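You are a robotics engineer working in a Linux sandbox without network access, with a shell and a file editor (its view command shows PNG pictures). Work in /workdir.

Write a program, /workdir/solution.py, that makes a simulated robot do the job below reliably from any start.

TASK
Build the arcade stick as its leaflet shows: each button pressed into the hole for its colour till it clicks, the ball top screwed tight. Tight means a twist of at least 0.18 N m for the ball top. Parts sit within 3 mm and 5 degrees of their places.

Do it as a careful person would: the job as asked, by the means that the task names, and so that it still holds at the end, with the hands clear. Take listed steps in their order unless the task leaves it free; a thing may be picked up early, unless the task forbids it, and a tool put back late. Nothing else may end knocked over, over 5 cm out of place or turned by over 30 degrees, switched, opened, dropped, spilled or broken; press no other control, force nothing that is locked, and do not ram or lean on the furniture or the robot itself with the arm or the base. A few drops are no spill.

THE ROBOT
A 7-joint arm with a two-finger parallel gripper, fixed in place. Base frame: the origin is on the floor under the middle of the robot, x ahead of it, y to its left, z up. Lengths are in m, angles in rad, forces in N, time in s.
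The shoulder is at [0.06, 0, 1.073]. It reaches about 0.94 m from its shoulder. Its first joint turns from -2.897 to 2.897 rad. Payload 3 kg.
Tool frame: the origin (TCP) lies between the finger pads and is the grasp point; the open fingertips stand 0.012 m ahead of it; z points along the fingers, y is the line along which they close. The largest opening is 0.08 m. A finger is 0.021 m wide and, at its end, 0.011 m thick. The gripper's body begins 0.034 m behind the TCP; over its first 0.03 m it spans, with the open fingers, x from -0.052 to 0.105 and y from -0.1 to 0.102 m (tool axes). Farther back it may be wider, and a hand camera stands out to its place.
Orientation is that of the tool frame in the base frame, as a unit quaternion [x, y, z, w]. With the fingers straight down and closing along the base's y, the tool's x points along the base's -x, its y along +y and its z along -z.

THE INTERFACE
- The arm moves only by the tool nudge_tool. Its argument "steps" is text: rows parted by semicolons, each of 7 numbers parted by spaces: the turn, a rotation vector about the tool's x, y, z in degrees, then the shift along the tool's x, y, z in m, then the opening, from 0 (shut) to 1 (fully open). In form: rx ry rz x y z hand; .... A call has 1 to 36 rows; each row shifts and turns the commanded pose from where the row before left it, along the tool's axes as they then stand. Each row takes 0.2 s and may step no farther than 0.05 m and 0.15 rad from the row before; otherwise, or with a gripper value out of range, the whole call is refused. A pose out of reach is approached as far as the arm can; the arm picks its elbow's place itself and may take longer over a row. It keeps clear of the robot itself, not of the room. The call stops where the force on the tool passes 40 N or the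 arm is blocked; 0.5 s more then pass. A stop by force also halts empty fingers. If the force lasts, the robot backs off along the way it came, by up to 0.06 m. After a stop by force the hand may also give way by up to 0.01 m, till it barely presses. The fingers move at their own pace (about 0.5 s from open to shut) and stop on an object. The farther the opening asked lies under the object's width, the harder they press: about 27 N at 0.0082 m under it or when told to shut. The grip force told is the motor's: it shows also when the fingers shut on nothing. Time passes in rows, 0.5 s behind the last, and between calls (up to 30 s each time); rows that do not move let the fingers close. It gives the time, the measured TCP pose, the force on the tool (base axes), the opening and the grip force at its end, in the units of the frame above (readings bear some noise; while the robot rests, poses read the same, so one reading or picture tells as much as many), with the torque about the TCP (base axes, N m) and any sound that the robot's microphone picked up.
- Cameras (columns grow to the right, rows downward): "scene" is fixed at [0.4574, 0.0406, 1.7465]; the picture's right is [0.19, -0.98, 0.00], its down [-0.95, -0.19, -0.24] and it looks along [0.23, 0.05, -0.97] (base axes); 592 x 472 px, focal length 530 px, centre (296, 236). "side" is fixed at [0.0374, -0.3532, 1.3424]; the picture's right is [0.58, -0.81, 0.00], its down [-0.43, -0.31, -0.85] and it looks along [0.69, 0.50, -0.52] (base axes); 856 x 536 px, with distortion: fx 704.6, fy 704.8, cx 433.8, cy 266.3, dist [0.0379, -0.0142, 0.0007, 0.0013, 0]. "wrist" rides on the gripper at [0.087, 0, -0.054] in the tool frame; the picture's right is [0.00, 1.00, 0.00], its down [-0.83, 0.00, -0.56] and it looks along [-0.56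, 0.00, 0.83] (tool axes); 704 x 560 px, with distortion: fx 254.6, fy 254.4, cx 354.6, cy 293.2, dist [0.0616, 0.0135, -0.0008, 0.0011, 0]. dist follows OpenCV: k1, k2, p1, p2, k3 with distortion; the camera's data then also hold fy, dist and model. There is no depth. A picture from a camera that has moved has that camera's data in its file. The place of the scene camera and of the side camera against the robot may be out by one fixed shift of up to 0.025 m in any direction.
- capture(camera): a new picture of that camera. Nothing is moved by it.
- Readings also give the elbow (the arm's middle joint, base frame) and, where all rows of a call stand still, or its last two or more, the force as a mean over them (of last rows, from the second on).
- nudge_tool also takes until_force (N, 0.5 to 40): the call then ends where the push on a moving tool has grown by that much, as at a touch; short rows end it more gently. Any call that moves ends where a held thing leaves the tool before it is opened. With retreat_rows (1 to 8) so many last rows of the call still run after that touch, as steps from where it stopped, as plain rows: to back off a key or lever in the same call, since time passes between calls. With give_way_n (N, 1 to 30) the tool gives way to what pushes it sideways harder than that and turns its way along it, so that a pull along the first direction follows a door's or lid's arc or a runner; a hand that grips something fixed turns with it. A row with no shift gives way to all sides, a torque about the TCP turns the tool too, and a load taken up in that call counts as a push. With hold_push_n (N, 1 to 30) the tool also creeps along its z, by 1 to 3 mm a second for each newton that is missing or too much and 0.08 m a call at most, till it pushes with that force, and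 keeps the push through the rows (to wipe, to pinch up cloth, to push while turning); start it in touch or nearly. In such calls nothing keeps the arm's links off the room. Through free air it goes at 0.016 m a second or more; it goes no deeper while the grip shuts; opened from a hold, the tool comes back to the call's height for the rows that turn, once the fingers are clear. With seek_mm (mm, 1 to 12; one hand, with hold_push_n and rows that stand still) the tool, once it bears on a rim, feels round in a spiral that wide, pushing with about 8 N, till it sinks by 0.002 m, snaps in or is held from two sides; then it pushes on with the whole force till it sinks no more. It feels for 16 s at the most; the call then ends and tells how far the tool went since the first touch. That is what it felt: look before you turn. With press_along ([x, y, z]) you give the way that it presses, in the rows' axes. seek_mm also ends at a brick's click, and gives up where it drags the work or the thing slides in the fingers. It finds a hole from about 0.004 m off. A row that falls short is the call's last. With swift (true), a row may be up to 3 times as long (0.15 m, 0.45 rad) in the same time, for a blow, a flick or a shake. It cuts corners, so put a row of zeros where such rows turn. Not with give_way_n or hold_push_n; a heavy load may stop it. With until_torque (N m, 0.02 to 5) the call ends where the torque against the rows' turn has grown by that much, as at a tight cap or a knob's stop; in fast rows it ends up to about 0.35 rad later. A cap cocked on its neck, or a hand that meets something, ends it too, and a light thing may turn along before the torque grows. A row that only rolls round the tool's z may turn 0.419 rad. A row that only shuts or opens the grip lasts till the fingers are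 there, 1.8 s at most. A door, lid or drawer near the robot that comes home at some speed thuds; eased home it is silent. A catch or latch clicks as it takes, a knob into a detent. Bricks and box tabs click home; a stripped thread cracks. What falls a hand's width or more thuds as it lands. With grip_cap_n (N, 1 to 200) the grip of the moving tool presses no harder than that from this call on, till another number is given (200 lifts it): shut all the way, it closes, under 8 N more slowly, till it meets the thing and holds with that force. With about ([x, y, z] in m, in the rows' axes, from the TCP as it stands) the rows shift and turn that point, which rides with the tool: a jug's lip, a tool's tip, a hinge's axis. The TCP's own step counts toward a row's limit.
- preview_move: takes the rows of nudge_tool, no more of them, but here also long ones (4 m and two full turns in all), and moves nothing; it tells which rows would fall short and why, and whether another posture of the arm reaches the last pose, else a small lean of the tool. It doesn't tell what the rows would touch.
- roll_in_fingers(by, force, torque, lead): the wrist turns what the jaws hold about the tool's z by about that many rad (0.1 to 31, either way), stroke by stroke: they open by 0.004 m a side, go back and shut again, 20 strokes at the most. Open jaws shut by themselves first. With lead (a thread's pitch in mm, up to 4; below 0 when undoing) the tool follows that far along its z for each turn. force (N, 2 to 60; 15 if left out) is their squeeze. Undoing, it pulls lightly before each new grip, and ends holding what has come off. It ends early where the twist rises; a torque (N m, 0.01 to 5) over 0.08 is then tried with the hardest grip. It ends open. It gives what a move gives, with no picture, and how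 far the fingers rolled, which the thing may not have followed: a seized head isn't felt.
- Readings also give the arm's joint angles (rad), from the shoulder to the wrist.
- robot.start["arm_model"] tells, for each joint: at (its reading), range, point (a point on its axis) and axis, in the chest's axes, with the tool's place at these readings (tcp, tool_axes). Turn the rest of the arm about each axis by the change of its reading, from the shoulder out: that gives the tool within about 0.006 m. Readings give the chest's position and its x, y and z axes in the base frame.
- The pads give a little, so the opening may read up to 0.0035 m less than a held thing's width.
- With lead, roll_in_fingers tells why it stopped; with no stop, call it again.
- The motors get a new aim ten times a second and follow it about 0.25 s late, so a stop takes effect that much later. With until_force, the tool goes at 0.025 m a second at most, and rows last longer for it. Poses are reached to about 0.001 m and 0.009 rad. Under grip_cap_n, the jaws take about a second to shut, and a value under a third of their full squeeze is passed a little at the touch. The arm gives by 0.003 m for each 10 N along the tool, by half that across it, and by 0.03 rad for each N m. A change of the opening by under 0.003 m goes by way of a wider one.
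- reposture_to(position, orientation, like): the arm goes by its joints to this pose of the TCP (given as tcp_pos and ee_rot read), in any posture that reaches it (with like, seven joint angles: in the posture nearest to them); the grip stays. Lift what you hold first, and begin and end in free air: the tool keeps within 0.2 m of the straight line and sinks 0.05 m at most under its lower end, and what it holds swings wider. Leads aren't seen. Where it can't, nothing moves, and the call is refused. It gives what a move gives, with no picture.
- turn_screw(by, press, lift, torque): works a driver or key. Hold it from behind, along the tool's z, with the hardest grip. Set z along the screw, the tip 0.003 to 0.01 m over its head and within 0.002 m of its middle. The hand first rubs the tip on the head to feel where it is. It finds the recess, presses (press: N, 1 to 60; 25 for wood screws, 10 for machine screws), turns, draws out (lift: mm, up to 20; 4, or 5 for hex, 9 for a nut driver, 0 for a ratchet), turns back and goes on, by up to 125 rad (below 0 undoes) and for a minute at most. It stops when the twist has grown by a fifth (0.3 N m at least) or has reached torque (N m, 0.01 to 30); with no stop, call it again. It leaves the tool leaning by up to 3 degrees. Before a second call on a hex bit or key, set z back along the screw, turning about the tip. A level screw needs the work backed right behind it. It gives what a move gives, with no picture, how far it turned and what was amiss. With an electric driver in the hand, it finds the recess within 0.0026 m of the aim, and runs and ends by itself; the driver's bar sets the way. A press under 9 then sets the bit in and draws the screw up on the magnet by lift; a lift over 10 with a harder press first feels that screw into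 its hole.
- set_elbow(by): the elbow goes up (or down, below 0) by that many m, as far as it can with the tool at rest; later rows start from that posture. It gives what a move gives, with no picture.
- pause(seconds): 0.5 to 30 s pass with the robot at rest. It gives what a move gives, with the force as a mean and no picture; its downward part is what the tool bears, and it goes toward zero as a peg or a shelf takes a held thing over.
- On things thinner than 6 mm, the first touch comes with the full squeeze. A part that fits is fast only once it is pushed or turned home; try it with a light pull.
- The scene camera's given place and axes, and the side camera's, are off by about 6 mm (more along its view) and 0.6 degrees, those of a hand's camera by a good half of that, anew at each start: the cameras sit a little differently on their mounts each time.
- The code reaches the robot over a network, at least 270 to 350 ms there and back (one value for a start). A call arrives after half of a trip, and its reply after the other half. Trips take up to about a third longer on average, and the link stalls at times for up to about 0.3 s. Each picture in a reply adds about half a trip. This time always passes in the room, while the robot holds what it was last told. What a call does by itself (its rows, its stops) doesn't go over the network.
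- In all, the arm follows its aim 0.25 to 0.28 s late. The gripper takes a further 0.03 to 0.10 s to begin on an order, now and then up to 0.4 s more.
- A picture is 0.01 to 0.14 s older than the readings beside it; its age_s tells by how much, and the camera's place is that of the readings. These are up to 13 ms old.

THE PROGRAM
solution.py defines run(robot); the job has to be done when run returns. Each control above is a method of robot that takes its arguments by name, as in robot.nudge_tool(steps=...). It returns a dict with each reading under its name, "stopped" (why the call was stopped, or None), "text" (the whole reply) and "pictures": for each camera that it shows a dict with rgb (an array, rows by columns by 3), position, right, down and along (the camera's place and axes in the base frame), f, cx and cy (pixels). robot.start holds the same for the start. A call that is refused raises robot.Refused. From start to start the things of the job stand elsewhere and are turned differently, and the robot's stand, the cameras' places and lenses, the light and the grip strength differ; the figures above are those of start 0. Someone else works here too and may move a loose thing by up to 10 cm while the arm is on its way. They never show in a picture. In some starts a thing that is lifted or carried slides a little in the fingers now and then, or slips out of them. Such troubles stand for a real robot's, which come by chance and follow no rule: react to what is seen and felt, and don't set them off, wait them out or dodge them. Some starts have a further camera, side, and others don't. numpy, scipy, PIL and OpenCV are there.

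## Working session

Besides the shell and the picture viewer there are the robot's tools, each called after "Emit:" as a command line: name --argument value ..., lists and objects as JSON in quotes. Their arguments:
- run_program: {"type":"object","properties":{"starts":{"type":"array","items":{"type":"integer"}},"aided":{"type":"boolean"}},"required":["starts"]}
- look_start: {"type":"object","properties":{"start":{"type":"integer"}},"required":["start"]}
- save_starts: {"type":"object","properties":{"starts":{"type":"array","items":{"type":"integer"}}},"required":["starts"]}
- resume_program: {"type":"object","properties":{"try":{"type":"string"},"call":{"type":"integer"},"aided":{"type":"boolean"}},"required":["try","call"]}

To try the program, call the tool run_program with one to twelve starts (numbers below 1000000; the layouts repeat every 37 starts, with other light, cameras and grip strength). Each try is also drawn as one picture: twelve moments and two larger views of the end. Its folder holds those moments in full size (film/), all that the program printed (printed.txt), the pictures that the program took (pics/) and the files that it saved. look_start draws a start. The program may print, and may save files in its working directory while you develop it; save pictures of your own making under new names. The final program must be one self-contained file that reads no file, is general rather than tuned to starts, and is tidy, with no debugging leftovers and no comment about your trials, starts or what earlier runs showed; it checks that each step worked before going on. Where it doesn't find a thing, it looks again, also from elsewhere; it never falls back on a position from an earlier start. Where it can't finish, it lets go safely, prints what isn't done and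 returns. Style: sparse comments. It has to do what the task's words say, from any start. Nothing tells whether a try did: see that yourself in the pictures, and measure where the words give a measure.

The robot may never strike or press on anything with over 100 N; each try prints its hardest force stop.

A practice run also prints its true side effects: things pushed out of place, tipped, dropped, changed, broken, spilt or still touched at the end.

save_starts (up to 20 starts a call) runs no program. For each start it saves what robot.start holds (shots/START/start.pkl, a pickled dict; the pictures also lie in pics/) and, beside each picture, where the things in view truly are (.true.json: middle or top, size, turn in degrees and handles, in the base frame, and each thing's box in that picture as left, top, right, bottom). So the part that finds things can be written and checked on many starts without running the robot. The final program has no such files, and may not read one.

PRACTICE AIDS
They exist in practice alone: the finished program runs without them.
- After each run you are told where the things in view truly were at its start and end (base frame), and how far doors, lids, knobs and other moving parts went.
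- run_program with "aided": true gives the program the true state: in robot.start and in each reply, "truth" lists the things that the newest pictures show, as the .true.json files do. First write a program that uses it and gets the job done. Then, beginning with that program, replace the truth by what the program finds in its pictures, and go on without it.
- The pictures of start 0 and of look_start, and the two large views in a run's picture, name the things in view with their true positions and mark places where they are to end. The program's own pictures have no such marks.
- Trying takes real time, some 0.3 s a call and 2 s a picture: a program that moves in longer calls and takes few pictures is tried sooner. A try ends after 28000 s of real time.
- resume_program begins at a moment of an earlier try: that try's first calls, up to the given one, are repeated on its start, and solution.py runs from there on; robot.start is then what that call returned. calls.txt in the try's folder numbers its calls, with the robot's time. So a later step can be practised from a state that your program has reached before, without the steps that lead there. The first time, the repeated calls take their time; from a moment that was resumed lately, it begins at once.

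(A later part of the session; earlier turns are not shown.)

View /workdir/v/a.png

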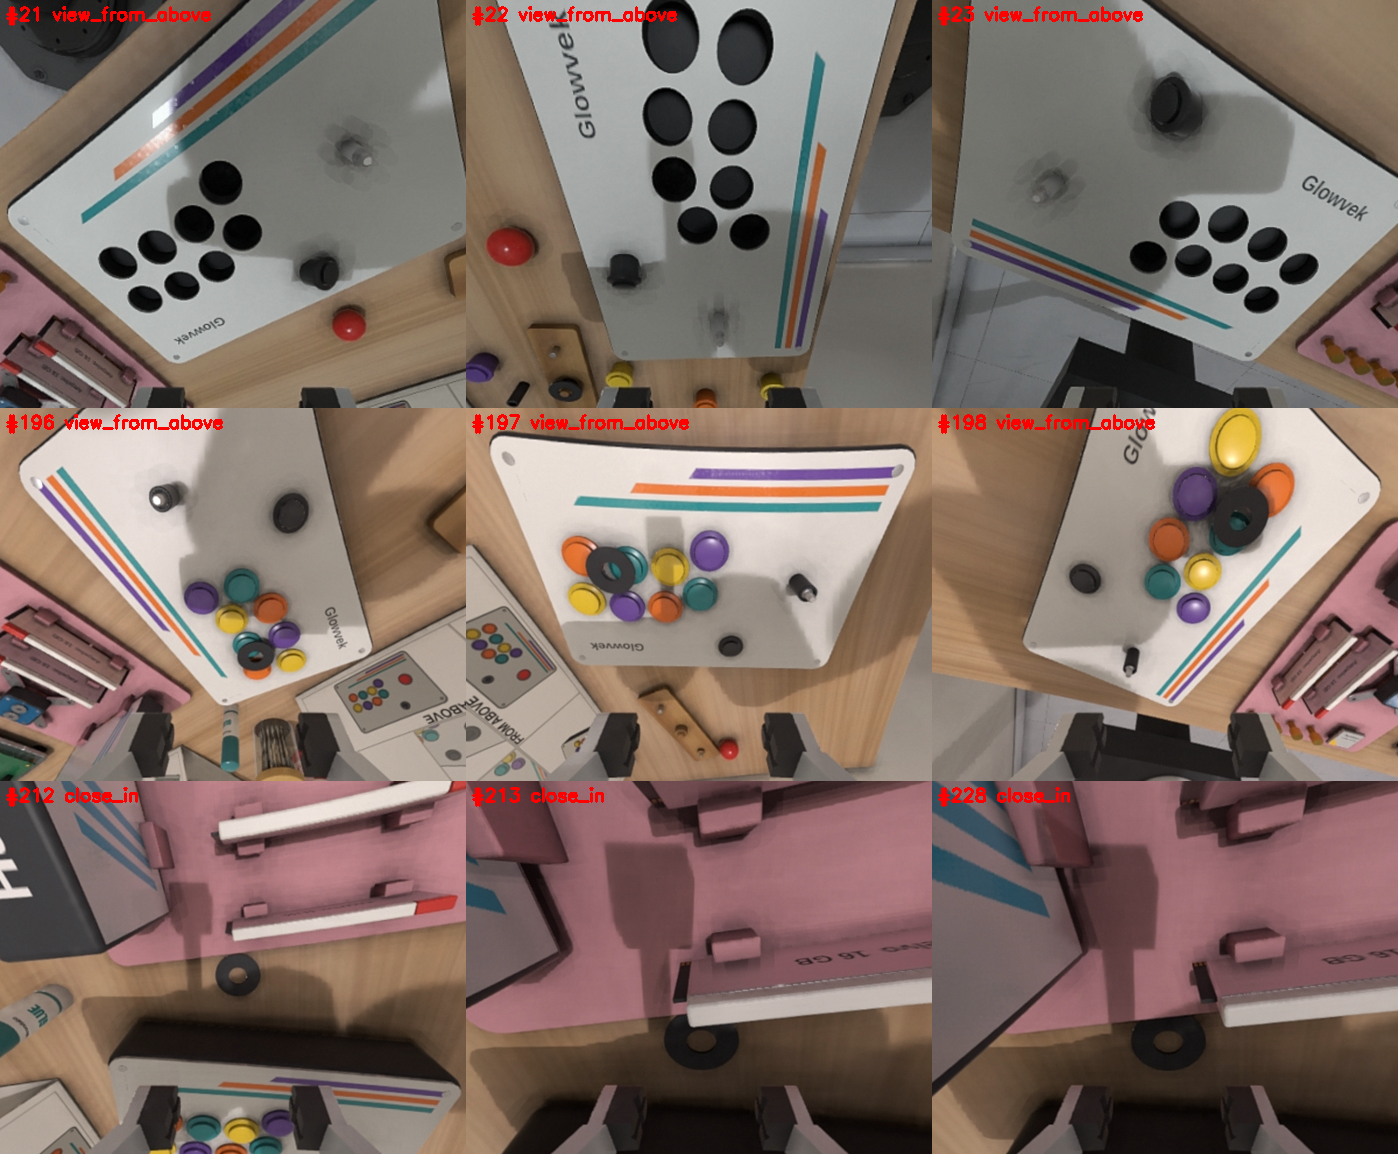

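```bash
cd /workdir && sed -n 1,440p src/a_see.py
```

```text
"""Assembles the arcade stick: nine buttons, then the shaft sleeve, the dust washer and the ball top.

All is measured with the wrist camera, which is first calibrated on the case's panel.
A tool pose is (x, y, z, yaw, pitch, roll); at zero roll the fingers close along a level line.
"""
import copy
from dataclasses import dataclass, field, replace
from itertools import chain, product

import cv2
import numpy as np
from scipy.ndimage import map_coordinates
from scipy.spatial.transform import Rotation

MM = 0.001
UP = np.array([0.0, 0.0, 1.0])
USUAL_DESK_HEIGHT = 0.74
SIGHT_OFFSET = 1.4 * MM * UP  # the panel's edges look this much lower than they feel

# The case, in its own frame: x runs from the stick to the buttons, z up from the panel.
CASE_HALF = np.array([143, 98]) * MM
PANEL_HALF = np.array([141.8, 96.7]) * MM
CASE_HEIGHT = 53.6 * MM
HOLES = np.array([(-32, 66, 0), (2, 6, 0), (35.5, 20, 0), (71.5, 20, 0), (107.5, 14, 0),
                  (-5, -33, 0), (28.5, -19, 0), (64.5, -19, 0), (100.5, -25, 0)]) * MM
HOLE_RADII = np.array([12] + [15] * 8) * MM
STRIPES = np.array([(-130, 98, -62.4, -68.7), (-130, 54, -72.2, -78.5), (-130, 12, -82, -88.3)]) * MM
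SHAFT = np.array([-84.5, -8, 0]) * MM
SHAFT_HEIGHT = 37 * MM
BUTTON_DEPTH = 18 * MM
STAND_HALF = np.array([100, 27.5]) * MM
STAND_HEIGHT, PEG_HEIGHT, PEG_PITCH, WASHER_REST = 11 * MM, 27 * MM, 65 * MM, 22 * MM

# Chroma is (a, b) = (log R/G, log B/G) against the panel's white. A colour is where all its i*a + j*b > k.
WOOD = np.array([0.20, -0.23])
COLOURS = {"teal": [(-0.75, -0.66, 0.13), (-1, 0, -0.04)],
           "purple": [(0.75, 0.66, 0.20), (-0.3, 1, 0.02)],
           "red": [(1, 0, 0.55), (0.45, 1, 0), (0.2, -1, 0)],
           "orange": [(0.65, -0.76, 0.60), (-0.55, -1, 0), (1, 0.49, 0)],
           "yellow": [(0, -1, 0.56), (-1, -0.38, 0), (1, 0, -0.05)]}


class Shape:
    """A turned part, given as (height, radius) rings in mm from its underside up. Its foot stands in shade
    and mirrors the desk, so the outline there is trusted less."""

    def __init__(self, colour, rings, grip_height, foot=1.0):
        rings = np.array(rings) * MM
        self.colour, self.grip_height = colour, grip_height * MM
        self.height, self.radius = rings.max(0)
        self.points = np.concatenate([np.c_[r * circle(36), np.full(36, h - self.height / 2)] for h, r in rings])
        self.lean = (self.radius - rings[0, 1]) / self.height * 1.4  # of its axis, when it lies
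        self.trust = np.repeat(np.where(rings[:, 0] < 10 * MM, foot, 1.0), 36)

    def at(self, centre, axis=UP):
        mirror = axis + UP * np.copysign(1, axis[2])
        return centre + self.points @ (2 * np.outer(mirror, mirror) / (mirror @ mirror) - np.eye(3)) * np.sign(mirror[2])


@dataclass(eq=False)
class Part:
    kind: str
    centre: np.ndarray
    axis: np.ndarray = field(default_factory=UP.copy)
    match: float = 0.0
    blur: float = 4 * MM  # how far out its place may be
    sight: np.ndarray = None  # the way to the camera that first saw it here
    confirmed: bool = False  # seen at the same place from two sides
    picture: "View" = None  # the piece of that first picture
    panel: float = 0.0  # the panel's height, if it has fallen on the case; it may reach down into a hole

    @property
    def shape(self):
        return SHAPES.get(self.kind, SPHERE)

    @property
    def stands(self):
        return self.axis[2] > 0.95

    @property
    def points(self):
        return np.maximum(self.shape.at(self.centre, self.axis), [-np.inf, -np.inf, self.panel])


def unit(v):
    return v / np.linalg.norm(v, axis=-1, keepdims=True)


def distance(a, b):
    return float(np.linalg.norm(a[:2] - b[:2]))


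def wrap(angle):
    return (angle + np.pi) % (2 * np.pi) - np.pi


def circle(n):
    angles = np.arange(n) * 2 * np.pi / n
    return np.c_[np.cos(angles), np.sin(angles)]


def about_z(angle):
    c, s = np.cos(angle), np.sin(angle)
    return np.array([[c, -s, 0], [s, c, 0], [0, 0, 1]])


def lattice(*ticks):
    return np.stack(np.meshgrid(*ticks, indexing="ij"), -1).reshape(-1, len(ticks))


def to_world(frame, points):
    """A frame is (x, y, z, yaw)."""
    return frame[:3] + points @ about_z(frame[3]).T


def to_local(frame, points):
    return (points - frame[:3]) @ about_z(frame[3])


def box_distance(points, half):
    d = np.abs(points[..., :2]) - half
    return np.linalg.norm(np.maximum(d, 0), axis=-1) + np.minimum(d.max(-1), 0)


def prism(beside, above):
    """The distance to an upright solid from those to its side and to its top."""
    return np.where((beside > 0) & (above > 0), np.hypot(beside, above), np.maximum(beside, above))


def disc(radius):
    size = 2 * int(round(radius)) + 1
    return cv2.getStructuringElement(cv2.MORPH_ELLIPSE, (size, size))


def depth_inside(mask):
    return cv2.distanceTransform(mask.astype(np.uint8), cv2.DIST_L2, 5)


def opened(mask, radius):
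    return cv2.morphologyEx(mask.astype(np.uint8), cv2.MORPH_OPEN, disc(radius)) > 0


def filled(mask, area):
    """The mask with its gaps of less than that area filled in."""
    return ~large_patches(~mask, min(area, np.count_nonzero(~mask) / 2))


def convex_hull(mask):
    hull = cv2.convexHull(cv2.findNonZero(mask.astype(np.uint8)))
    return cv2.fillConvexPoly(np.zeros(mask.shape, np.uint8), hull, 1) > 0


def large_patches(mask, area):
    _, labels, stats, _ = cv2.connectedComponentsWithStats(mask.astype(np.uint8))
    return mask.astype(bool) & (stats[labels, cv2.CC_STAT_AREA] >= area)


BUTTON_RINGS = [(0, 14.3), (18, 14.7), (18, 16.5), (21, 16.5), (25.5, 12.3), (26, 8)]
BALL_RINGS = [(15.5 + 17.5 * np.sin(a), 17.5 * np.cos(a)) for a in np.radians(np.linspace(-62.3, 90, 17))]
SHAPES = {colour: Shape(colour, BUTTON_RINGS, 26.5, 0.4) for colour in ("teal", "orange", "purple", "yellow")}
SHAPES.update(start=Shape("black", [(h, r - 3) for h, r in BUTTON_RINGS], 26.5, 0.05),
              sleeve=Shape("black", [(0, 7), (28, 7)], 25, 0.3),
              washer=Shape("grey", [(0, 20), (2, 20)], 7),
              ball=Shape("red", BALL_RINGS, 18.5, 0.4))
DIRECTIONS = circle(32)
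SPHERE = Shape("red", [(17.5 + 17.5 * np.sin(a), 17.5 * np.cos(a)) for a in np.radians(np.linspace(-90, 90, 19))], 0)

# The leaflet's steps with each part's centre on the case: start button, far row, near row, then the shaft's parts.
BUTTONS = ("start", "teal", "orange", "purple", "yellow", "purple", "yellow", "teal", "orange")
SEATS = [*zip(BUTTONS, HOLES - BUTTON_DEPTH * UP), ("sleeve", SHAFT), ("washer", SHAFT), ("ball", SHAFT + 28 * MM * UP)]
STEPS = [(kind, seat + SHAPES[kind].height / 2 * UP) for kind, seat in SEATS]


def finger_points(gap):
    """Surface points of both fingers in the tool frame."""
    outline = [(0, 12), (5.5, 12), (11, 12), (0, 4), (11, 4), (0, -4), (11, -4), (16, -4), (22, -4), (0, -13), (22, -13),
               (22, -23), (0, -34), (26, -34)]
    finger = np.array([(x, y + gap / 2 / MM, z) for x in (-10.5, 0, 10.5) for y, z in outline]) * MM
    return np.stack([finger, finger * [1, -1, 1]])


def panel_edges():
    """Points on the panel's edges, their normals towards the white, and which hole or flange each is on (or -1)."""
    rings = zip([*HOLES, *HOLES], [*HOLE_RADII, *HOLE_RADII + 1.5 * MM])
    pieces = [(hole[:2] + r * circle(24), circle(24), i) for i, (hole, r) in enumerate(rings)]

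    def line(a, b, normal, inset):
        length = distance(np.array(a), np.array(b))
        t = np.linspace(inset, length - inset, max(2, int(length / (7 * MM))))[:, None] / length
        pieces.append((a + t * np.subtract(b, a), np.tile(normal, (len(t), 1)), -1))

    x, y = PANEL_HALF
    for s in (-1, 1):
        line((-x, s * y), (x, s * y), (0, -s), 16 * MM)
        line((s * x, -y), (s * x, y), (-s, 0), 16 * MM)
    for left, right, top, bottom in STRIPES:
        line((left, top), (right, top), (0, 1), 8 * MM)
        line((left, bottom), (right, bottom), (0, -1), 10 * MM)
    points, normals = (np.concatenate([np.pad(p[k], ((0, 0), (0, 1))) for p in pieces]) for k in (0, 1))
    return points, normals, np.concatenate([np.full(len(p[0]), p[2]) for p in pieces])


EDGE_POINTS, EDGE_NORMALS, EDGE_RINGS = panel_edges()
ON_FLANGE = EDGE_RINGS >= len(HOLES)
CASE_CORNERS = lattice(CASE_HALF[0] * np.array([-1, 1]), CASE_HALF[1] * np.array([-1, 1]), [-CASE_HEIGHT, 0])


class View:
    """A wrist picture with its camera model and the pixels that the hand covers."""

    def __init__(self, picture, tool_position, tool_axes, gap):
        u, _, vt = np.linalg.svd(np.c_[picture["right"], picture["down"], picture["along"]])
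        self.given = np.array(picture["position"], float), u @ vt
        self.focal = np.array([picture["f"], picture.get("fy", picture["f"])])
        self.middle = np.array([picture["cx"], picture["cy"]])
        self.dist = np.array(picture.get("dist", np.zeros(5)), float)
        self.tool_position, self.tool_axes, self.gap = tool_position, tool_axes, gap
        rgb = picture["rgb"].astype(np.float32)
        self.whiteness = cv2.GaussianBlur(rgb.min(2), (0, 0), 0.5)
        self.rgb = cv2.GaussianBlur(rgb, (0, 0), 0.8)

    def aim(self, correction):
        position, axes = self.given
        self.position = position + axes @ correction[:3] + SIGHT_OFFSET
        self.axes = axes @ Rotation.from_rotvec(correction[3:]).as_matrix()

    def prepare(self, correction, white):
        self.aim(correction)
        balanced = self.rgb * (white.mean() / white).astype(np.float32)
        logs = np.log(balanced + 6)
        self.chroma = logs[..., [0, 2]] - logs[..., [1]]
        self.light = balanced.max(2)
        self.warmth = balanced[..., 0] - balanced[..., 2]
        self.neutral = np.linalg.norm(self.chroma, axis=2) < 0.13
        self.wood = np.linalg.norm(self.chroma - 1.25 * WOOD, axis=2) < 0.17
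        self.level = np.percentile(self.light[self.wood], 70) if self.wood.mean() > 0.02 else np.median(self.light)
        self.wood &= self.light > 0.25 * self.level
        self.hand = self.cover(self.from_tool(finger_points(self.gap)), 3)
        self.hand[int(self.project(self.from_tool([0.022, 0, -0.034]))[1]):] = True
        self.hidden, self.panel, self.panel_height, self.darkness = self.hand, self.hand, 0.0, 0.62 * self.level

    def from_tool(self, points):
        return self.tool_position + np.asarray(points) @ self.tool_axes.T

    def project(self, points):
        local = (points - self.position) @ self.axes
        xy = np.clip(local[..., :2] / np.maximum(local[..., 2:], 1e-4), -3, 3)
        x, y, r = xy[..., 0], xy[..., 1], (xy ** 2).sum(-1)
        k1, k2, p1, p2, k3 = self.dist
        gain = 1 + np.minimum(r, 4) * (k1 + np.minimum(r, 4) * (k2 + np.minimum(r, 4) * k3))
        bent = np.stack([x * gain + 2 * p1 * x * y + p2 * (r + 2 * x * x),
                         y * gain + 2 * p2 * x * y + p1 * (r + 2 * y * y)], -1)
        return bent * self.focal + self.middle

    def ray(self, pixel):
        normalised = ((np.asarray(pixel, float) - self.middle) / self.focal).reshape(1, 1, 2)
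        return unit(self.axes @ np.append(cv2.undistortPoints(normalised, np.eye(3), self.dist).ravel(), 1))

    def on_plane(self, pixel, z):
        ray = self.ray(pixel)
        return self.position + ray * (z - self.position[2]) / min(ray[2], -1e-3)

    def scale(self, point):
        """Pixels to the metre at a point."""
        return self.focal[0] / np.maximum((point - self.position) @ self.axes[:, 2], 0.01)

    def cover(self, solids, grow=0):
        """The pixels that convex solids, given by points, take up."""
        mask = np.zeros(self.light.shape, np.uint8)
        for points in solids:
            hull = cv2.convexHull(np.round(self.project(points) * 8).astype(np.int32))
            cv2.fillConvexPoly(mask, hull, 1, shift=3)
        return depth_inside(mask == 0) <= grow if grow else mask > 0

    def sample(self, image, points, outside=0.0):
        """An image's values where points (rows x columns x 3) are seen."""
        uv = self.project(points).astype(np.float32)
        return cv2.remap(image.astype(np.float32), uv[..., 0], uv[..., 1], cv2.INTER_LINEAR, borderValue=outside)

    def around(self, points, margin):
        """The piece of this view that shows the points, with the panel counted as hiding what is below it."""
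        pixels, size = self.project(points), np.array(self.light.shape[::-1])
        low = np.clip(pixels.min(0) - margin, 0, size - 2).astype(int)
        high = np.clip(pixels.max(0) + margin, low + 2, size).astype(int)
        piece = copy.copy(self)
        piece.middle = self.middle - low
        for name, image in vars(self).items():
            if getattr(image, "shape", ())[:2] == self.light.shape:
                setattr(piece, name, image[low[1]:high[1], low[0]:high[0]])
        if points[:, 2].max() < self.panel_height:
            piece.hidden = piece.hidden | piece.panel
        return piece

    def whites(self, grid, hidden):
        """A level raster with 1 where the picture is white, -1 where it is not and 0 where it shows nothing."""
        white = self.neutral & (self.light > 0.35 * np.percentile(self.light, 90))
        return self.sample((2.0 * white - 1) * ~hidden, grid.points)

    def mask(self, colour):
        light, hidden = self.light / self.level, self.hidden
        if colour in COLOURS:
            return np.all([self.chroma @ (i, j) > k for i, j, k in COLOURS[colour]], 0) & (light > 0.13) & ~hidden
        cold = self.warmth < 0.095 * self.level if colour == "black" else self.chroma @ unit(WOOD) < 0.17
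        coloured = opened(self.mask("teal") | self.mask("purple"), 2)
        return cold & (self.light < self.darkness) & (depth_inside(~coloured) > 3) & ~hidden


class Grid:
    """A square raster on a level plane."""

    def __init__(self, centre, z, half, step):
        ticks = np.arange(-half, half + step / 2, step)
        self.step, self.corner = step, np.array(centre[:2]) - half
        self.points = lattice(centre[0] + ticks, centre[1] + ticks, [z]).reshape(len(ticks), len(ticks), 3)

    def read(self, image, points):
        index = np.moveaxis((points[..., :2] - self.corner) / self.step, -1, 0)
        return map_coordinates(image, index, order=1, mode="nearest")

    def distance_to(self, mask):
        return np.minimum(depth_inside(~mask) - depth_inside(mask), 1000) * self.step

    def search(self, image, pattern, half, turns, reach=np.inf):
        """The frame in which pattern(local points) agrees best with an image, and the agreement."""
        offsets = Grid((0, 0), 0, np.ceil(half / self.step) * self.step, self.step).points
        margin = len(offsets) // 2
        padded = np.pad(image.astype(np.float32), margin)
        too_far = np.linalg.norm(self.points - self.points.mean((0, 1)), axis=-1) > reach

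        def attempt(yaw):
            scores = cv2.matchTemplate(padded, pattern(offsets @ about_z(yaw)).astype(np.float32), cv2.TM_CCORR)
            scores[too_far] = -1
            return float(scores.max()), np.append(self.points[np.unravel_index(scores.argmax(), scores.shape)], yaw)

        _, frame = max(map(attempt, turns), key=lambda found: found[0])
        score, frame = max(map(attempt, frame[3] + np.radians(np.arange(-4, 5))), key=lambda found: found[0])
        return frame, score


def contrast(inside, outside):
    return inside / inside.sum() - outside / outside.sum()


def panel_pattern(points):
    x, y = points[..., 0], points[..., 1]
    marks = (np.linalg.norm(points[..., None, :] - HOLES, axis=-1) < HOLE_RADII).any(-1)
    for left, right, top, bottom in STRIPES:
        marks |= (x > left) & (x < right) & (y < top + MM) & (y > bottom - MM)
    edge = box_distance(points, PANEL_HALF)
    return contrast((edge < 0) & ~marks, 2.0 * marks + ((edge > 0) & (edge < 10 * MM)))


def stand_pattern(points):
    edge = box_distance(points, STAND_HALF)
    return contrast(edge < 0, (edge > 2 * MM) & (edge < 14 * MM))


def trace_edges(view, case, chosen, reach):
    """Where the chosen panel edges are in a picture, searching reach metres to both sides."""
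    start = view.project(to_world(case, EDGE_POINTS[chosen]))
    span = view.project(to_world(case, EDGE_POINTS[chosen] + reach * EDGE_NORMALS[chosen])) - start
    tangent = view.project(to_world(case, EDGE_POINTS[chosen] + MM * np.cross(UP, EDGE_NORMALS[chosen]))) - start
    normal = unit(tangent[:, ::-1] * [1, -1])
    normal *= np.sign((normal * span).sum(1))[:, None]
    t = np.linspace(-1, 1, 41) * np.maximum((normal * span).sum(1), 2.0)[:, None]
    dark, bright = (map_coordinates(view.whiteness, (start[:, None] + (t + d)[..., None] * normal[:, None]).T[::-1],
                                    order=1, mode="nearest").T for d in (-0.8, 0.8))
    rise = (bright - dark) / (bright.max(1, keepdims=True) + 10)
    peak = (rise * (1 - 0.3 * np.linspace(-1, 1, 41) ** 2)).argmax(1)[:, None]
    top, place = np.take_along_axis(rise, peak, 1), np.take_along_axis(t, peak, 1)
    weight = np.maximum(rise - 0.6 * top, 0) * (np.abs(t - place) < 2) + 1e-9
    found = start + ((weight * t).sum(1) / weight.sum(1))[:, None] * normal
    good = (top[:, 0] > 0.12) & (peak[:, 0] % 40 > 0)
    return chosen[good], found[good], normal[good]


def edge_errors(view, case, traced, bias):
    chosen, found, normal = traced
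    return ((view.project(to_world(case, EDGE_POINTS[chosen])) - found) * normal).sum(1) - bias


def solve(errors, start, scale=0.5, rounds=8):
    """Robust least squares for parameters of the order of millimetres."""
    x = np.array(start, float)
    for _ in range(rounds):
        now = errors(x)
        slopes = np.array([(errors(x + step) - now) * 100 for step in np.eye(len(x)) * MM / 100])
        weighted = slopes / (1 + (now / max(scale, np.median(np.abs(now)))) ** 2)
        step = np.linalg.solve(weighted @ slopes.T + 0.02 * np.eye(len(x)), weighted @ now)
        x -= step * MM
        if np.abs(step).max() < 0.02:
            break
    return x


def outline_of(piece, mask, part, slack):
    """How far the blob at a part reaches in each direction, and how much each of these can be trusted."""
    blob = mask & piece.cover([part.points], max(2, slack * piece.scale(part.centre)))
    blob = large_patches(opened(blob, 1), 0.1 * blob.sum())
    if blob.sum() < 10:
        return None
    pixels = piece.project(part.points)
    outermost = (pixels @ DIRECTIONS.T).argmax(0)
    beyond = np.round(pixels[outermost] + 3 * DIRECTIONS).T[::-1]
    in_sight = 1 - map_coordinates(piece.hidden.astype(np.uint8), beyond, order=0, cval=1)
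    trust = part.shape.trust[outermost] if part.stands and not part.panel else 1
    return piece, (np.argwhere(blob)[:, ::-1] @ DIRECTIONS.T).max(0) + 0.3, trust * in_sight


def outline_fit(views, part, pose, start):
    """Fits pose(parameters) -> (centre, axis) of a part to the outline of its colour in some pictures."""
    pieces = [view.around(part.points, 16 * MM * view.scale(part.centre) + 8) for view in views]
    masks, x = [piece.mask(part.shape.colour) for piece in pieces], np.append(start, 0.0)

    def posed(x):
        return Part(part.kind, *pose(x[:-1]), panel=part.panel)

    def errors(x):
        points, halo = posed(x).points, x[-1] / MM
        return np.concatenate([((piece.project(points) @ DIRECTIONS.T).max(0) + halo - seen) * trust
                               for piece, seen, trust in outlines] + [[halo] * 2])

    for slack in (7 * MM, 4 * MM, 2.5 * MM):
        outlines = list(filter(None, (outline_of(piece, mask, posed(x), slack) for piece, mask in zip(pieces, masks))))
        if len(outlines) < min(len(views), 2):
            return Part(part.kind, part.centre, part.axis)
        x = solve(errors, x, 1.0, 4)
    fitted = posed(x)
    fitted.match = np.mean(sorted(overlap(piece, mask, fitted) for piece, mask in zip(pieces, masks))[-3:])
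    return fitted


def looks_dark(view, part, surroundings):
    """Tells a dark part from a shadow, and the washer from the others by its hole."""
    inside = view.cover([part.points]) & ~view.hidden & view.mask(part.shape.colour)
    if not inside.any():
        return False
    light, around = np.percentile(view.light[inside], 30), np.median(view.light[surroundings])
    middle = view.sample(view.mask("grey"), part.centre + np.array([[[0, 0, part.shape.height / 2 - 2 * MM]]]))[0, 0]
    if part.kind == "washer":
```

```bash
cd /workdir && sed -n 441,881p src/a_see.py
```

```text
        return light < 0.8 * around and middle < 0.5 + 0.6 * (view.panel_height < part.centre[2])
    return light < 0.55 * around and (part.kind == "sleeve" or not part.stands or middle > 0.5)


def overlap(view, mask, part):
    """How well a part's outline agrees with a mask, up to 1."""
    inside = view.cover([part.points])
    near = view.cover([part.points], max(3, 7 * MM * view.scale(part.centre))) & ~view.hidden
    near &= mask | ~inside | (depth_inside(inside) > 1)
    if part.stands:
        near &= mask | ~inside | view.cover([part.points[part.shape.trust > 0.1]])
    if (inside & near).sum() < 0.3 * inside.sum() or not (mask & inside).any():
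        return 0.0
    common = 0.75 * (convex_hull(mask & inside) & near).sum() + 0.25 * (mask & inside).sum()
    return float(common / ((inside | mask) & near).sum())


def ball_hole(view, ball, others):
    """How clearly a picture shows the ball's threaded hole, and the ball's axis if that is the hole."""
    pixels = view.scale(ball.centre)
    piece = view.around(ball.points, 16 * MM * pixels)
    covered = piece.hidden | piece.cover([part.points for part in others])
    sphere = outline_fit([view], Part("sphere", ball.centre), lambda x: (x, UP), ball.centre)
    if pixels < 850 or sphere.match < 0.75 or covered[piece.cover([sphere.points])].any():
        return 0.0, UP
    inside = convex_hull(piece.mask("red") & piece.cover([sphere.points], 1))
    red = piece.rgb[..., 0] * inside
    darkness = 1 - (red + 5) / (cv2.morphologyEx(red, cv2.MORPH_CLOSE, disc(4.5 * MM * pixels)) + 5)
    darkness = cv2.GaussianBlur(darkness * (depth_inside(inside) > 1), (0, 0), 0.5 * MM * pixels)
    _, deepest, _, pixel = cv2.minMaxLoc(darkness)
    _, labels = cv2.connectedComponents((darkness >= 0.6 * deepest).astype(np.uint8))
    ray = piece.ray(np.argwhere(labels == labels[pixel[::-1]]).mean(0)[::-1])
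    aside = np.cross(ray, np.cross(view.position - sphere.centre, ray))
    return deepest, unit(ray * np.sqrt(max((15.5 * MM) ** 2 - aside @ aside, (3 * MM) ** 2)) - aside)


class Scene:
    """What is known of the desk and the things on it."""

    def __init__(self):
        self.correction, self.edge_bias, self.white = np.zeros(6), 0.0, np.ones(3)
        self.desk = USUAL_DESK_HEIGHT
        self.case = self.stand = self.grid = self.walls = self.votes = None
        self.loose, self.sightings, self.case_in_doubt = [], [], False
        self.done, self.may_lie = 0, {"sleeve"}
        self.ball_axis, self.ball_evidence = UP, 0.33

    def prepare(self, view):
        view.prepare(self.correction, self.white)
        return view

    def fitted_parts(self):
        return [Part(kind, to_world(self.case, local)) for kind, local in STEPS[:self.done]]

    def fitted_solids(self, case):
        return [to_world(case, np.maximum(SHAPES[kind].at(local), [-1, -1, 0])) for kind, local in STEPS[:self.done]]

    def case_solids(self):
        shaft = to_world(self.case, SHAFT + lattice([-0.005, 0.005], [-0.005, 0.005], [0, SHAFT_HEIGHT]))
        return [to_world(self.case, CASE_CORNERS), shaft] + self.fitted_solids(self.case)

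    def visible_edges(self, view, case, hidden):
        fitted, points = view.cover(self.fitted_solids(case)), to_world(case, EDGE_POINTS)
        blocked = depth_inside(~hidden) <= 3
        blocked[:6] = blocked[:, :6] = blocked[:, -6:] = True
        behind_fitted = np.where(ON_FLANGE, view.sample(fitted, to_world(case, EDGE_POINTS + 2 * MM * EDGE_NORMALS)[None]),
                                 view.sample(depth_inside(~fitted) <= 3, points[None]))
        clear = (view.sample(blocked, points[None], 1.0) + behind_fitted)[0] == 0
        taken = (EDGE_RINGS >= 0) & (EDGE_RINGS % len(HOLES) < self.done)
        facing = (unit(to_local(case, view.position) - EDGE_POINTS) * EDGE_NORMALS).sum(1) > -0.1
        return np.flatnonzero(clear & np.where(ON_FLANGE, taken & facing, ~taken))

    def fit_case(self, view, case, hidden, free=(0, 1, 3)):
        """Refines a frame of the case; also gives the share of its edges that agree, and the traced edges."""
        case, free = case.copy(), list(free)
        for reach in (6 * MM, 4 * MM, 2.5 * MM, 1.5 * MM):
            chosen = self.visible_edges(view, case, hidden)
            crosswise = np.abs(EDGE_NORMALS[:, 0]) > 0.7
            if min(crosswise[chosen].sum(), (~crosswise[chosen]).sum()) < 10:
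                return case, 0.0, None
            traced = trace_edges(view, case, chosen, reach)
            if len(traced[0]) < 15:
                return case, 0.0, None
            case += solve(lambda x: edge_errors(view, case + x @ np.eye(4)[free], traced, self.edge_bias),
                          np.zeros(len(free))) @ np.eye(4)[free]
        tolerance = 0.8 + 0.5 * MM * view.scale(to_world(case, EDGE_POINTS[traced[0]]))
        agreeing = traced[0][np.abs(edge_errors(view, case, traced, self.edge_bias)) < tolerance]
        return case, min(group[agreeing].sum() / group[chosen].sum() for group in (crosswise, ~crosswise)), traced

    def search_case(self, view, hidden, free=(0, 1, 3)):
        z = self.desk + CASE_HEIGHT
        height = view.position[2] - z
        grid = Grid(view.position + view.axes[:, 2] * min(height, 0.3), z, min(0.25 + height, 0.6), 4 * MM)
        frame, _ = grid.search(view.whites(grid, hidden), panel_pattern, 0.19, np.radians(np.arange(0, 360, 6)))
        return self.fit_case(view, frame, hidden, free)

    def locate_case(self, view, held=None):
        """Follows the case, which may have been moved. Tells whether it could be measured."""
        hidden = view.hand | view.cover([held.points] if held else [], 4)
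        case, share, _ = self.fit_case(view, self.case, hidden)
        self.case_in_doubt = False
        if share < 0.8:
            grid = Grid(self.case, self.case[2], 0.3, 4 * MM)
            image = view.whites(grid, hidden)
            frame, score = grid.search(image, panel_pattern, 0.19, self.case[3:], 0.12)
            gain = score - (image * panel_pattern(to_local(self.case, grid.points))).sum()
            fits = [(case, share), self.fit_case(view, frame, hidden)[:2], self.search_case(view, hidden)[:2]]
            case, share = max(fits, key=lambda fit: fit[1])
            self.case_in_doubt = share <= 0.6 and gain > 0.08
        if share > 0.6:
            self.case = case
        return share > 0.6 or (share > 0.35 and distance(case, self.case) < 1.5 * MM and not self.case_in_doubt)

    def take_white(self, view):
        """Takes the light's colour from the panel, or from the grey hand before the case is found."""
        colours = view.rgb[depth_inside(view.hand) > 6]
        if self.case is not None:
            points = lattice(np.linspace(-0.12, 0.12, 25), np.linspace(-0.05, 0.08, 14), [0])
            colours = view.sample(view.rgb, to_world(self.case, points)[None])[0]
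        colours = colours[(colours.min(1) > 0.6 * np.median(colours)) & (colours.max(1) < 245)]
        if len(colours) > 20:
            self.white = np.median(colours / colours.mean(1, keepdims=True), 0)

    def calibrate(self, views, traced):
        """Fits the camera's mount, the case and the desk's height to several views of the panel."""
        def errors(x):
            for view in views:
                view.aim(x[4:10])
            pixels = [edge_errors(view, x[:4], edges, x[10] / MM) for view, edges in zip(views, traced)]
            return np.concatenate(pixels + [x[4:7] / 0.01, x[7:10] / 0.02])

        x = solve(errors, np.r_[self.case, self.correction, 0.0], 8.0)
        for _ in range(2):
            x = solve(errors, x)
            errors(x)
            traced = [trace_edges(v, x[:4], self.visible_edges(v, x[:4], v.hand), 2 * MM) for v in views]
        worst = max(np.median(np.abs(edge_errors(v, x[:4], e, x[10] / MM))) for v, e in zip(views, traced))
        if worst < 0.6:
            self.case, self.correction, self.edge_bias = x[:4], x[4:10], x[10] / MM
            self.desk = x[2] - CASE_HEIGHT
        return worst < 0.6

    def floor_under(self, point, kind=None):
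        """The height at which a part of this kind rests at this place."""
        if box_distance(to_local(self.case, point), PANEL_HALF) < 0:
            return self.case[2]
        if self.stand is not None and box_distance(to_local(self.stand, point), STAND_HALF) < 0:
            on_peg = kind == "washer" and distance(point, self.stand) < 28 * MM
            return self.desk + (WASHER_REST if on_peg else STAND_HEIGHT)
        return self.desk

    def hole_outlines(self):
        return [to_world(self.case, hole + np.c_[r * circle(24), np.zeros(24)]) for hole, r in zip(HOLES, HOLE_RADII)]

    def hide_known(self, view, held=None):
        """Marks the pixels in which no loose part can be made out."""
        panel = to_world(self.case, CASE_CORNERS[1::2] * [0.96, 0.94, 0])
        view.panel, view.panel_height = view.cover([panel]), self.case[2]
        sides = view.cover(self.case_solids()[:1], 2) & ~view.panel
        known = self.hole_outlines() + self.case_solids()[1:] + ([held.points] if held else [])
        view.hidden = view.hand | sides | view.cover(known, 2)

    def shows_in_place(self, view, step):
        """Whether a picture shows a step's part at its place on the case."""
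        kind, local = STEPS[step]
        colour, points = SHAPES[kind].colour, to_world(self.case, SHAPES[kind].at(local))
        piece = view.around(points, 12 * MM * view.scale(points[0]))
        others = [solid for other, solid in enumerate(self.fitted_solids(self.case)) if other != step]
        piece.hidden = piece.hand | piece.cover(others * (kind != "ball") + self.hole_outlines() * (kind == "start"))
        inside = piece.cover([points[points[:, 2] > self.case[2] - MM]]) & ~piece.hidden
        around = piece.cover([points], 9 * MM * view.scale(points[0])) & ~piece.hidden
        if inside.sum() < 12:
            return False
        dark = piece.light < 0.6 * np.percentile(piece.light[around], 70)
        return (piece.mask(colour) & (dark | (colour in COLOURS)))[inside].mean() > 0.45

    def find_stray(self, views, kind):
        """A part that has fallen on the case, where it may rest at any tilt, from pictures taken on several sides."""
        colour, depths = SHAPES[kind].colour, []
        spots = to_world(self.case, lattice(np.arange(-141, 142, 3), np.arange(-96, 97, 3), [2, 10, 18, 28]) * MM)
        for view in views:
            self.hide_known(view)
            if colour in COLOURS:
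                alike = [solid for solid, (other, _) in zip(self.fitted_solids(self.case), STEPS) if other == kind]
                view.hidden = view.hand | view.cover(alike, 2)
            else:
                view.hidden = view.hidden | (depth_inside(view.panel) < 3)
                view.darkness = 0.55 * cv2.morphologyEx(view.light, cv2.MORPH_CLOSE, np.ones((61, 61)))
            depth = depth_inside(filled(view.mask(colour), (20 * MM * view.scale(self.case[:3])) ** 2))
            depths.append(view.sample(depth, spots[None])[0] / view.scale(spots))
        depths = np.sort(depths, 0)
        best = np.argmax(depths[:-1].sum(0))
        if depths[-2, best] < 4 * MM:
            return None

        def tilted(x):
            return x[:3], about_z(x[4] * 50) @ [np.sin(x[3] * 50), 0, np.cos(x[3] * 50)]

        tilts = np.radians(np.r_[[[10, 0], [170, 0]], lattice([45, 90, 135], np.arange(0, 360, 60))]) / 50
        stray = max((outline_fit(views, Part(kind, spots[best], panel=self.case[2]), tilted, np.r_[spots[best], tilt])
                     for tilt in tilts), key=lambda fit: fit.match)
        if kind in ("sleeve", "washer"):
            stray.axis *= np.copysign(1, stray.axis[2])
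        else:
            stray.axis = UP  # too round for its outline to tell
        stray.confirmed, stray.blur, stray.sight = True, 0.0, UP
        return stray if stray.match > 0.6 and box_distance(to_local(self.case, stray.centre), PANEL_HALF) < 0 else None

    def count_loose(self, kind):
        return sum(needed == kind for needed, _ in STEPS[self.done:])

    def detect(self, view, among_clutter=False):
        """The loose parts that a picture shows."""
        found, highlight = [], (20 * MM * view.focal[0] / (view.position[2] - self.desk)) ** 2
        for colour in [*COLOURS, "black", "grey"]:
            kinds = [kind for kind in SHAPES if SHAPES[kind].colour == colour and self.count_loose(kind)]
            depth = depth_inside(filled(view.mask(colour), highlight))
            for _ in range(40 if kinds else 0):
                _, radius, _, pixel = cv2.minMaxLoc(depth)
                if radius < 1.9:
                    break
                cv2.circle(depth, pixel, int(1.8 * radius + 2), 0, -1)
                found += [self.identify(view, kind, pixel, radius, among_clutter) for kind in kinds]
        kept = []
        for part in sorted(filter(None, found), key=lambda p: -p.match):
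            if all(distance(part.centre, other.centre) > 18 * MM for other in kept):
                kept.append(part)
        return kept

    def identify(self, view, kind, pixel, radius, among_clutter):
        """The part of this kind that a blob is, if it has the size and shape and stands free."""
        shape = SHAPES[kind]
        spot = view.on_plane(pixel, self.case[2] + shape.height / 2)
        if box_distance(to_local(self.case, spot), PANEL_HALF) > 0:
            spot = view.on_plane(pixel, self.desk + 18 * MM)
        spot = view.on_plane(pixel, self.floor_under(spot, kind) + shape.height / 2)
        pixels, sight = view.scale(spot), unit(view.position - spot)
        if not 0.45 < (radius + 0.5) / pixels / shape.radius < 1.45 or sight[2] < 0.5:
            return None
        if kind != "washer" and self.floor_under(spot, "washer") > self.floor_under(spot):
            return None
        piece = view.around(shape.at(spot), 14 * MM * pixels + 5)
        ring = piece.cover([shape.at(spot)], 12 * MM * pixels + 2) & ~piece.hidden
        ring &= ~piece.cover([shape.at(spot)], 4 * MM * pixels + 1)
        ground = piece.wood | (np.linalg.norm(piece.chroma, axis=2) > 0.45) | piece.panel
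        if not ring.any() or ground[ring].mean() < 0.4 or not (among_clutter or self.in_open(view, spot)):
            return None
        part = self.fit_resting(view, Part(kind, spot))
        if part.match < (0.6 if among_clutter else 0.7) or self.shown(view, part) < 0.7:
            return None
        if shape.colour not in COLOURS and not looks_dark(piece, part, ring):
            return None
        part.sight, part.picture = sight, piece
        part.blur = 10 * MM * (1.05 - part.match) + 1 / pixels / sight[2]
        return part

    def shown(self, view, part):
        """The share of a part's place that a picture shows."""
        piece = view.around(part.points, 2)
        inside = piece.cover([part.points]) & ~piece.hidden
        return inside.sum() / max(cv2.contourArea(cv2.convexHull(view.project(part.points).astype(np.float32))), 1)

    def fit_resting(self, view, part):
        """Fits a part that rests on something: standing, or lying if that agrees clearly better."""
        shape, floor = part.shape, self.floor_under(part.centre, part.kind)
        upright = outline_fit([view], part, lambda x: (np.append(x, floor + shape.height / 2), UP), part.centre[:2])
        old = next((old for old in self.loose if old.kind == part.kind and distance(old.centre, part.centre) < 0.02), None)
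        if part.kind not in self.may_lie or not (0.35 < upright.match < 0.88 or old and not old.stands):
            return upright

        def lying(x):
            axis = unit(about_z(x[2] * 50)[:, 0] + shape.lean * UP)
            return np.append(x[:2], floor - shape.at(0, axis)[:, 2].min()), axis

        turns = np.radians(np.arange(0, 180 if part.kind == "sleeve" else 360, 60)) / 50
        fallen = max((outline_fit([view], part, lying, np.append(upright.centre[:2], turn)) for turn in turns),
                     key=lambda fit: fit.match)
        lead = fallen.match - upright.match
        if old and old.picture and old.sight @ unit(view.position - part.centre) < 0.975:
            mask = old.picture.mask(shape.colour)
            lead += overlap(old.picture, mask, fallen) - overlap(old.picture, mask, upright)
            if not old.stands:
                lead = max(lead, overlap(old.picture, mask, old) + self.agreement(view, old)
                           - overlap(old.picture, mask, upright) - upright.match)
        end_on = (fallen.axis[:2] @ unit((view.position - part.centre)[:2])) ** 2
        return fallen if lead > 0.06 + 0.1 * end_on * (old is None or old.stands) else upright

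    def agreement(self, view, part):
        piece = view.around(part.points, 10 * MM * view.scale(part.centre))
        return overlap(piece, piece.mask(part.shape.colour), part)

    def in_open(self, view, point):
        """Whether a point is over the desk, with no clutter between it and the camera."""
        if self.walls is None:
            return True
        sight = point + np.linspace(0, 1, 40)[:, None] * (view.position - point)
        return self.grid.read(self.off_desk, point[None])[0] < 5 * MM and np.min(self.clutter_gaps(sight)) > 9 * MM

    def locate_stand(self, view):
        grid = Grid(self.case, self.desk + STAND_HEIGHT, 0.55, 3 * MM)
        usable = view.wood & ~view.hand & ~view.cover(self.case_solids(), 4)
        tint = np.clip((-view.chroma[..., 1] - 0.5 * view.chroma[..., 0] - 0.13) / 0.13, 0, 1)
        image = view.sample((2 * tint - 1) * usable, grid.points)
        frame, score = grid.search(image, stand_pattern, 0.12, np.radians(np.arange(0, 180, 6)))
        before = -1 if self.stand is None else (image * stand_pattern(to_local(self.stand, grid.points))).sum()
        if score > max(0.7, before + 0.1):
            self.stand = frame

    def update(self, view, held=None):
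        """Takes in a picture; tells whether the case could be measured in it."""
        case_seen = self.locate_case(view, held)
        self.locate_stand(view)
        self.hide_known(view, held)
        found = self.detect(view)
        for ball in [part for part in found if part.kind == "ball"]:
            self.follow_ball(view, ball)
        for old in self.loose:
            new = next((part for part in found if distance(part.centre, old.centre) < 18 * MM), None)
            if new is not None:
                found[found.index(new)] = self.merge(view, old, new)
            elif self.count_loose(old.kind) and not self.is_gone(view, old):
                found.append(old)
        self.loose = found
        return case_seen

    def lose(self, kind):
        """Notes that a part may have fallen any way up."""
        if kind == "ball":
            self.ball_axis, self.ball_evidence = UP, 0.33
        elif kind != "washer":
            self.may_lie.add(kind)

    def follow_ball(self, view, ball):
        evidence, axis = ball_hole(view, ball, [part for part in self.loose if part.kind != "ball"])
        if evidence > self.ball_evidence:
            self.ball_axis, self.ball_evidence = axis, evidence

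    def merge(self, view, old, new):
        """What to believe of two sightings at nearly one place."""
        old.blur += 0.1 * MM
        if old.kind == new.kind and old.stands == new.stands and distance(old.centre, new.centre) < old.blur + new.blur:
            confirmed, sharper = old.confirmed or old.sight @ new.sight < 0.975, min(old, new, key=lambda part: part.blur)
            sharper.sight, sharper.picture, sharper.confirmed = old.sight, old.picture, confirmed
            return sharper
        still_fits = self.agreement(view, old) > new.match - 0.2
        return old if old.confirmed and old.blur < new.blur and still_fits else new

    def is_gone(self, view, part):
        if self.shown(view, part) < 0.7 or view.scale(part.centre) * part.shape.radius < 4:
            return False
        piece = view.around(part.points, 2)
        return piece.mask(part.shape.colour)[piece.cover([part.points])].mean() < 0.15

    def gather(self, view):
        """Adds what a picture shows of the desk's top to the evidence for the map."""
        if self.grid is None:
            self.grid = Grid(self.case, self.desk, 0.72, 4 * MM)
            self.votes = np.zeros((5, *self.grid.points.shape[:2]))
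        points = self.grid.points
        sight = view.sample(~(view.hand | view.cover(self.case_solids(), 2)), points) > 0.9
        sight &= unit(view.position - points)[..., 2] > 0.35
        glare = (np.linalg.norm(view.chroma - 0.6 * WOOD, axis=2) < 0.08) & (view.light > view.level)
        masks = view.wood, view.wood | glare, view.neutral & (view.light > 0.4 * view.level), ~view.neutral & ~view.wood
        self.votes += [sight * view.sample(mask, points) for mask in masks] + [sight]
        self.hide_known(view)
        self.sightings += self.detect(view, among_clutter=True)

    def map_desk(self, shoulder):
        """Finds the desk's edges and sorts what else stands on it by how high it may be."""
        grid, (wood, bare, pale, tinted, seen) = self.grid, self.votes
        top = large_patches(opened(wood > 0.6 * seen, 3), 0.01 / grid.step ** 2)
        rim = grid.points[top & (depth_inside(top) < 1.5) & (depth_inside(seen > 0) > 3)][:, :2]
        if len(rim) < 100:
            return False
        reach = rim @ circle(1440).T
        along = circle(1440)[np.exp((reach - reach.max(0)) / (3 * MM)).sum(0).argmax()]
        normals = np.array([along, -along, along[::-1] * [1, -1], along[::-1] * [-1, 1]])
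        limits = np.sort(grid.points[top][:, :2] @ normals.T, 0)[-20]
        front = np.argmax(normals @ shoulder[:2] - limits)
        closed = np.arange(4) != front
        self.walls = normals[closed], limits[closed] + 15 * MM  # a wall may stand at any edge but the front
        self.off_desk = (grid.points[..., :2] @ normals.T - limits).max(-1)

        other = (self.off_desk < -12 * MM) & (seen > 0) & (bare < 0.6)
        other &= box_distance(to_local(self.case, grid.points), CASE_HALF) > 12 * MM
        for part in self.sightings:
            if sum(p.kind == part.kind and distance(p.centre, part.centre) < 7 * MM for p in self.sightings) > 1:
                other &= np.linalg.norm(grid.points[..., :2] - part.centre[:2], axis=-1) > part.shape.radius + 18 * MM
        mat, sheet = (grid.distance_to(large_patches(opened(other & (votes > 0.6 * seen), 1), 0.012 / grid.step ** 2))
                      for votes in (tinted, pale))
        sheet = filled(sheet < 12 * MM, np.inf) & other & (mat > 0.08)
        mat = grid.distance_to(filled(mat < 8 * MM, np.inf)) + 8 * MM
        self.map_sheets(opened(sheet, 2), -normals[front])
        self.to_mat, self.to_tall = mat, grid.distance_to(opened(other & (mat > 0) & (self.to_sheet > 0), 2))
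        return True

    def map_sheets(self, cells, ahead):
        """A leaflet leans back from its front edge, over all the desk behind it."""
        depth, across = np.moveaxis(self.grid.points[..., :2] @ np.array([ahead, ahead[::-1] * [1, -1]]).T, -1, 0)
        lane = ((across - across.min()) / self.grid.step).astype(int)
        edge = np.full(lane.max() + 1, 9.0)
        np.minimum.at(edge, lane[cells], depth[cells])
        self.to_sheet = self.grid.distance_to(depth >= edge[lane])
        lanes = np.arange(len(edge)) * self.grid.step
        self.past_sheet_edge = depth - (edge + 0.25 * np.abs(lanes[:, None] - lanes)).min(1)[lane]

    def clutter_gaps(self, points):
        """Distances from points to the mat, to tall clutter and to the leaning leaflets."""
        height = points[..., 2] - self.desk
        mat, tall, sheet, past = (self.grid.read(image, points)
                                  for image in (self.to_mat, self.to_tall, self.to_sheet, self.past_sheet_edge))
        return [prism(mat, height - 0.04), prism(tall, height - 0.17),
                np.maximum(prism(sheet, height - 0.28), 0.43 * height - 0.9 * past)]

    def room_gaps(self, points):
        """Distances from points to the walls and the clutter."""
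        if self.walls is None:
            return [np.ones(points.shape[:-1])]
        normals, limits = self.walls
        return [(limits - points[..., :2] @ normals.T).min(-1), *self.clutter_gaps(points)]

    def gaps(self, points, but=None):
        """The least distance from each set of points to each kind of obstacle, less a margin for error."""
        def post(base, radius, top):
            return prism(np.linalg.norm(points[..., :2] - base[:2], axis=-1) - radius, z - top)

        def parts(some):
            return np.min([np.ones(z.shape)] + [post(p.centre, np.linalg.norm((p.points - p.centre)[:, :2], axis=1).max(),
                                                     p.points[:, 2].max()) for p in some if p is not but], 0)

        z, panel = points[..., 2], self.case[2]
        gaps = [gap - 5 * MM for gap in self.room_gaps(points)]
        gaps += [z - self.desk - MM, parts(self.loose) - 1.5 * MM, parts(self.fitted_parts()) - MM,
                 prism(box_distance(to_local(self.case, points), CASE_HALF + 2 * MM), z - panel - 2 * MM),
                 post(to_world(self.case, SHAFT), 6 * MM, panel + SHAFT_HEIGHT + 2 * MM)]
        if self.stand is not None:
            board = prism(box_distance(to_local(self.stand, points), STAND_HALF + 2 * MM), z - self.desk - STAND_HEIGHT)
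            pegs = [post(to_world(self.stand, np.array([k * PEG_PITCH, 0, 0])), 9 * MM, self.desk + PEG_HEIGHT)
                    for k in (-1, 0, 1)]
            gaps.append(np.min([board, *pegs], 0) - MM)
        return np.stack([gap.min(-1) for gap in gaps], -1)
```

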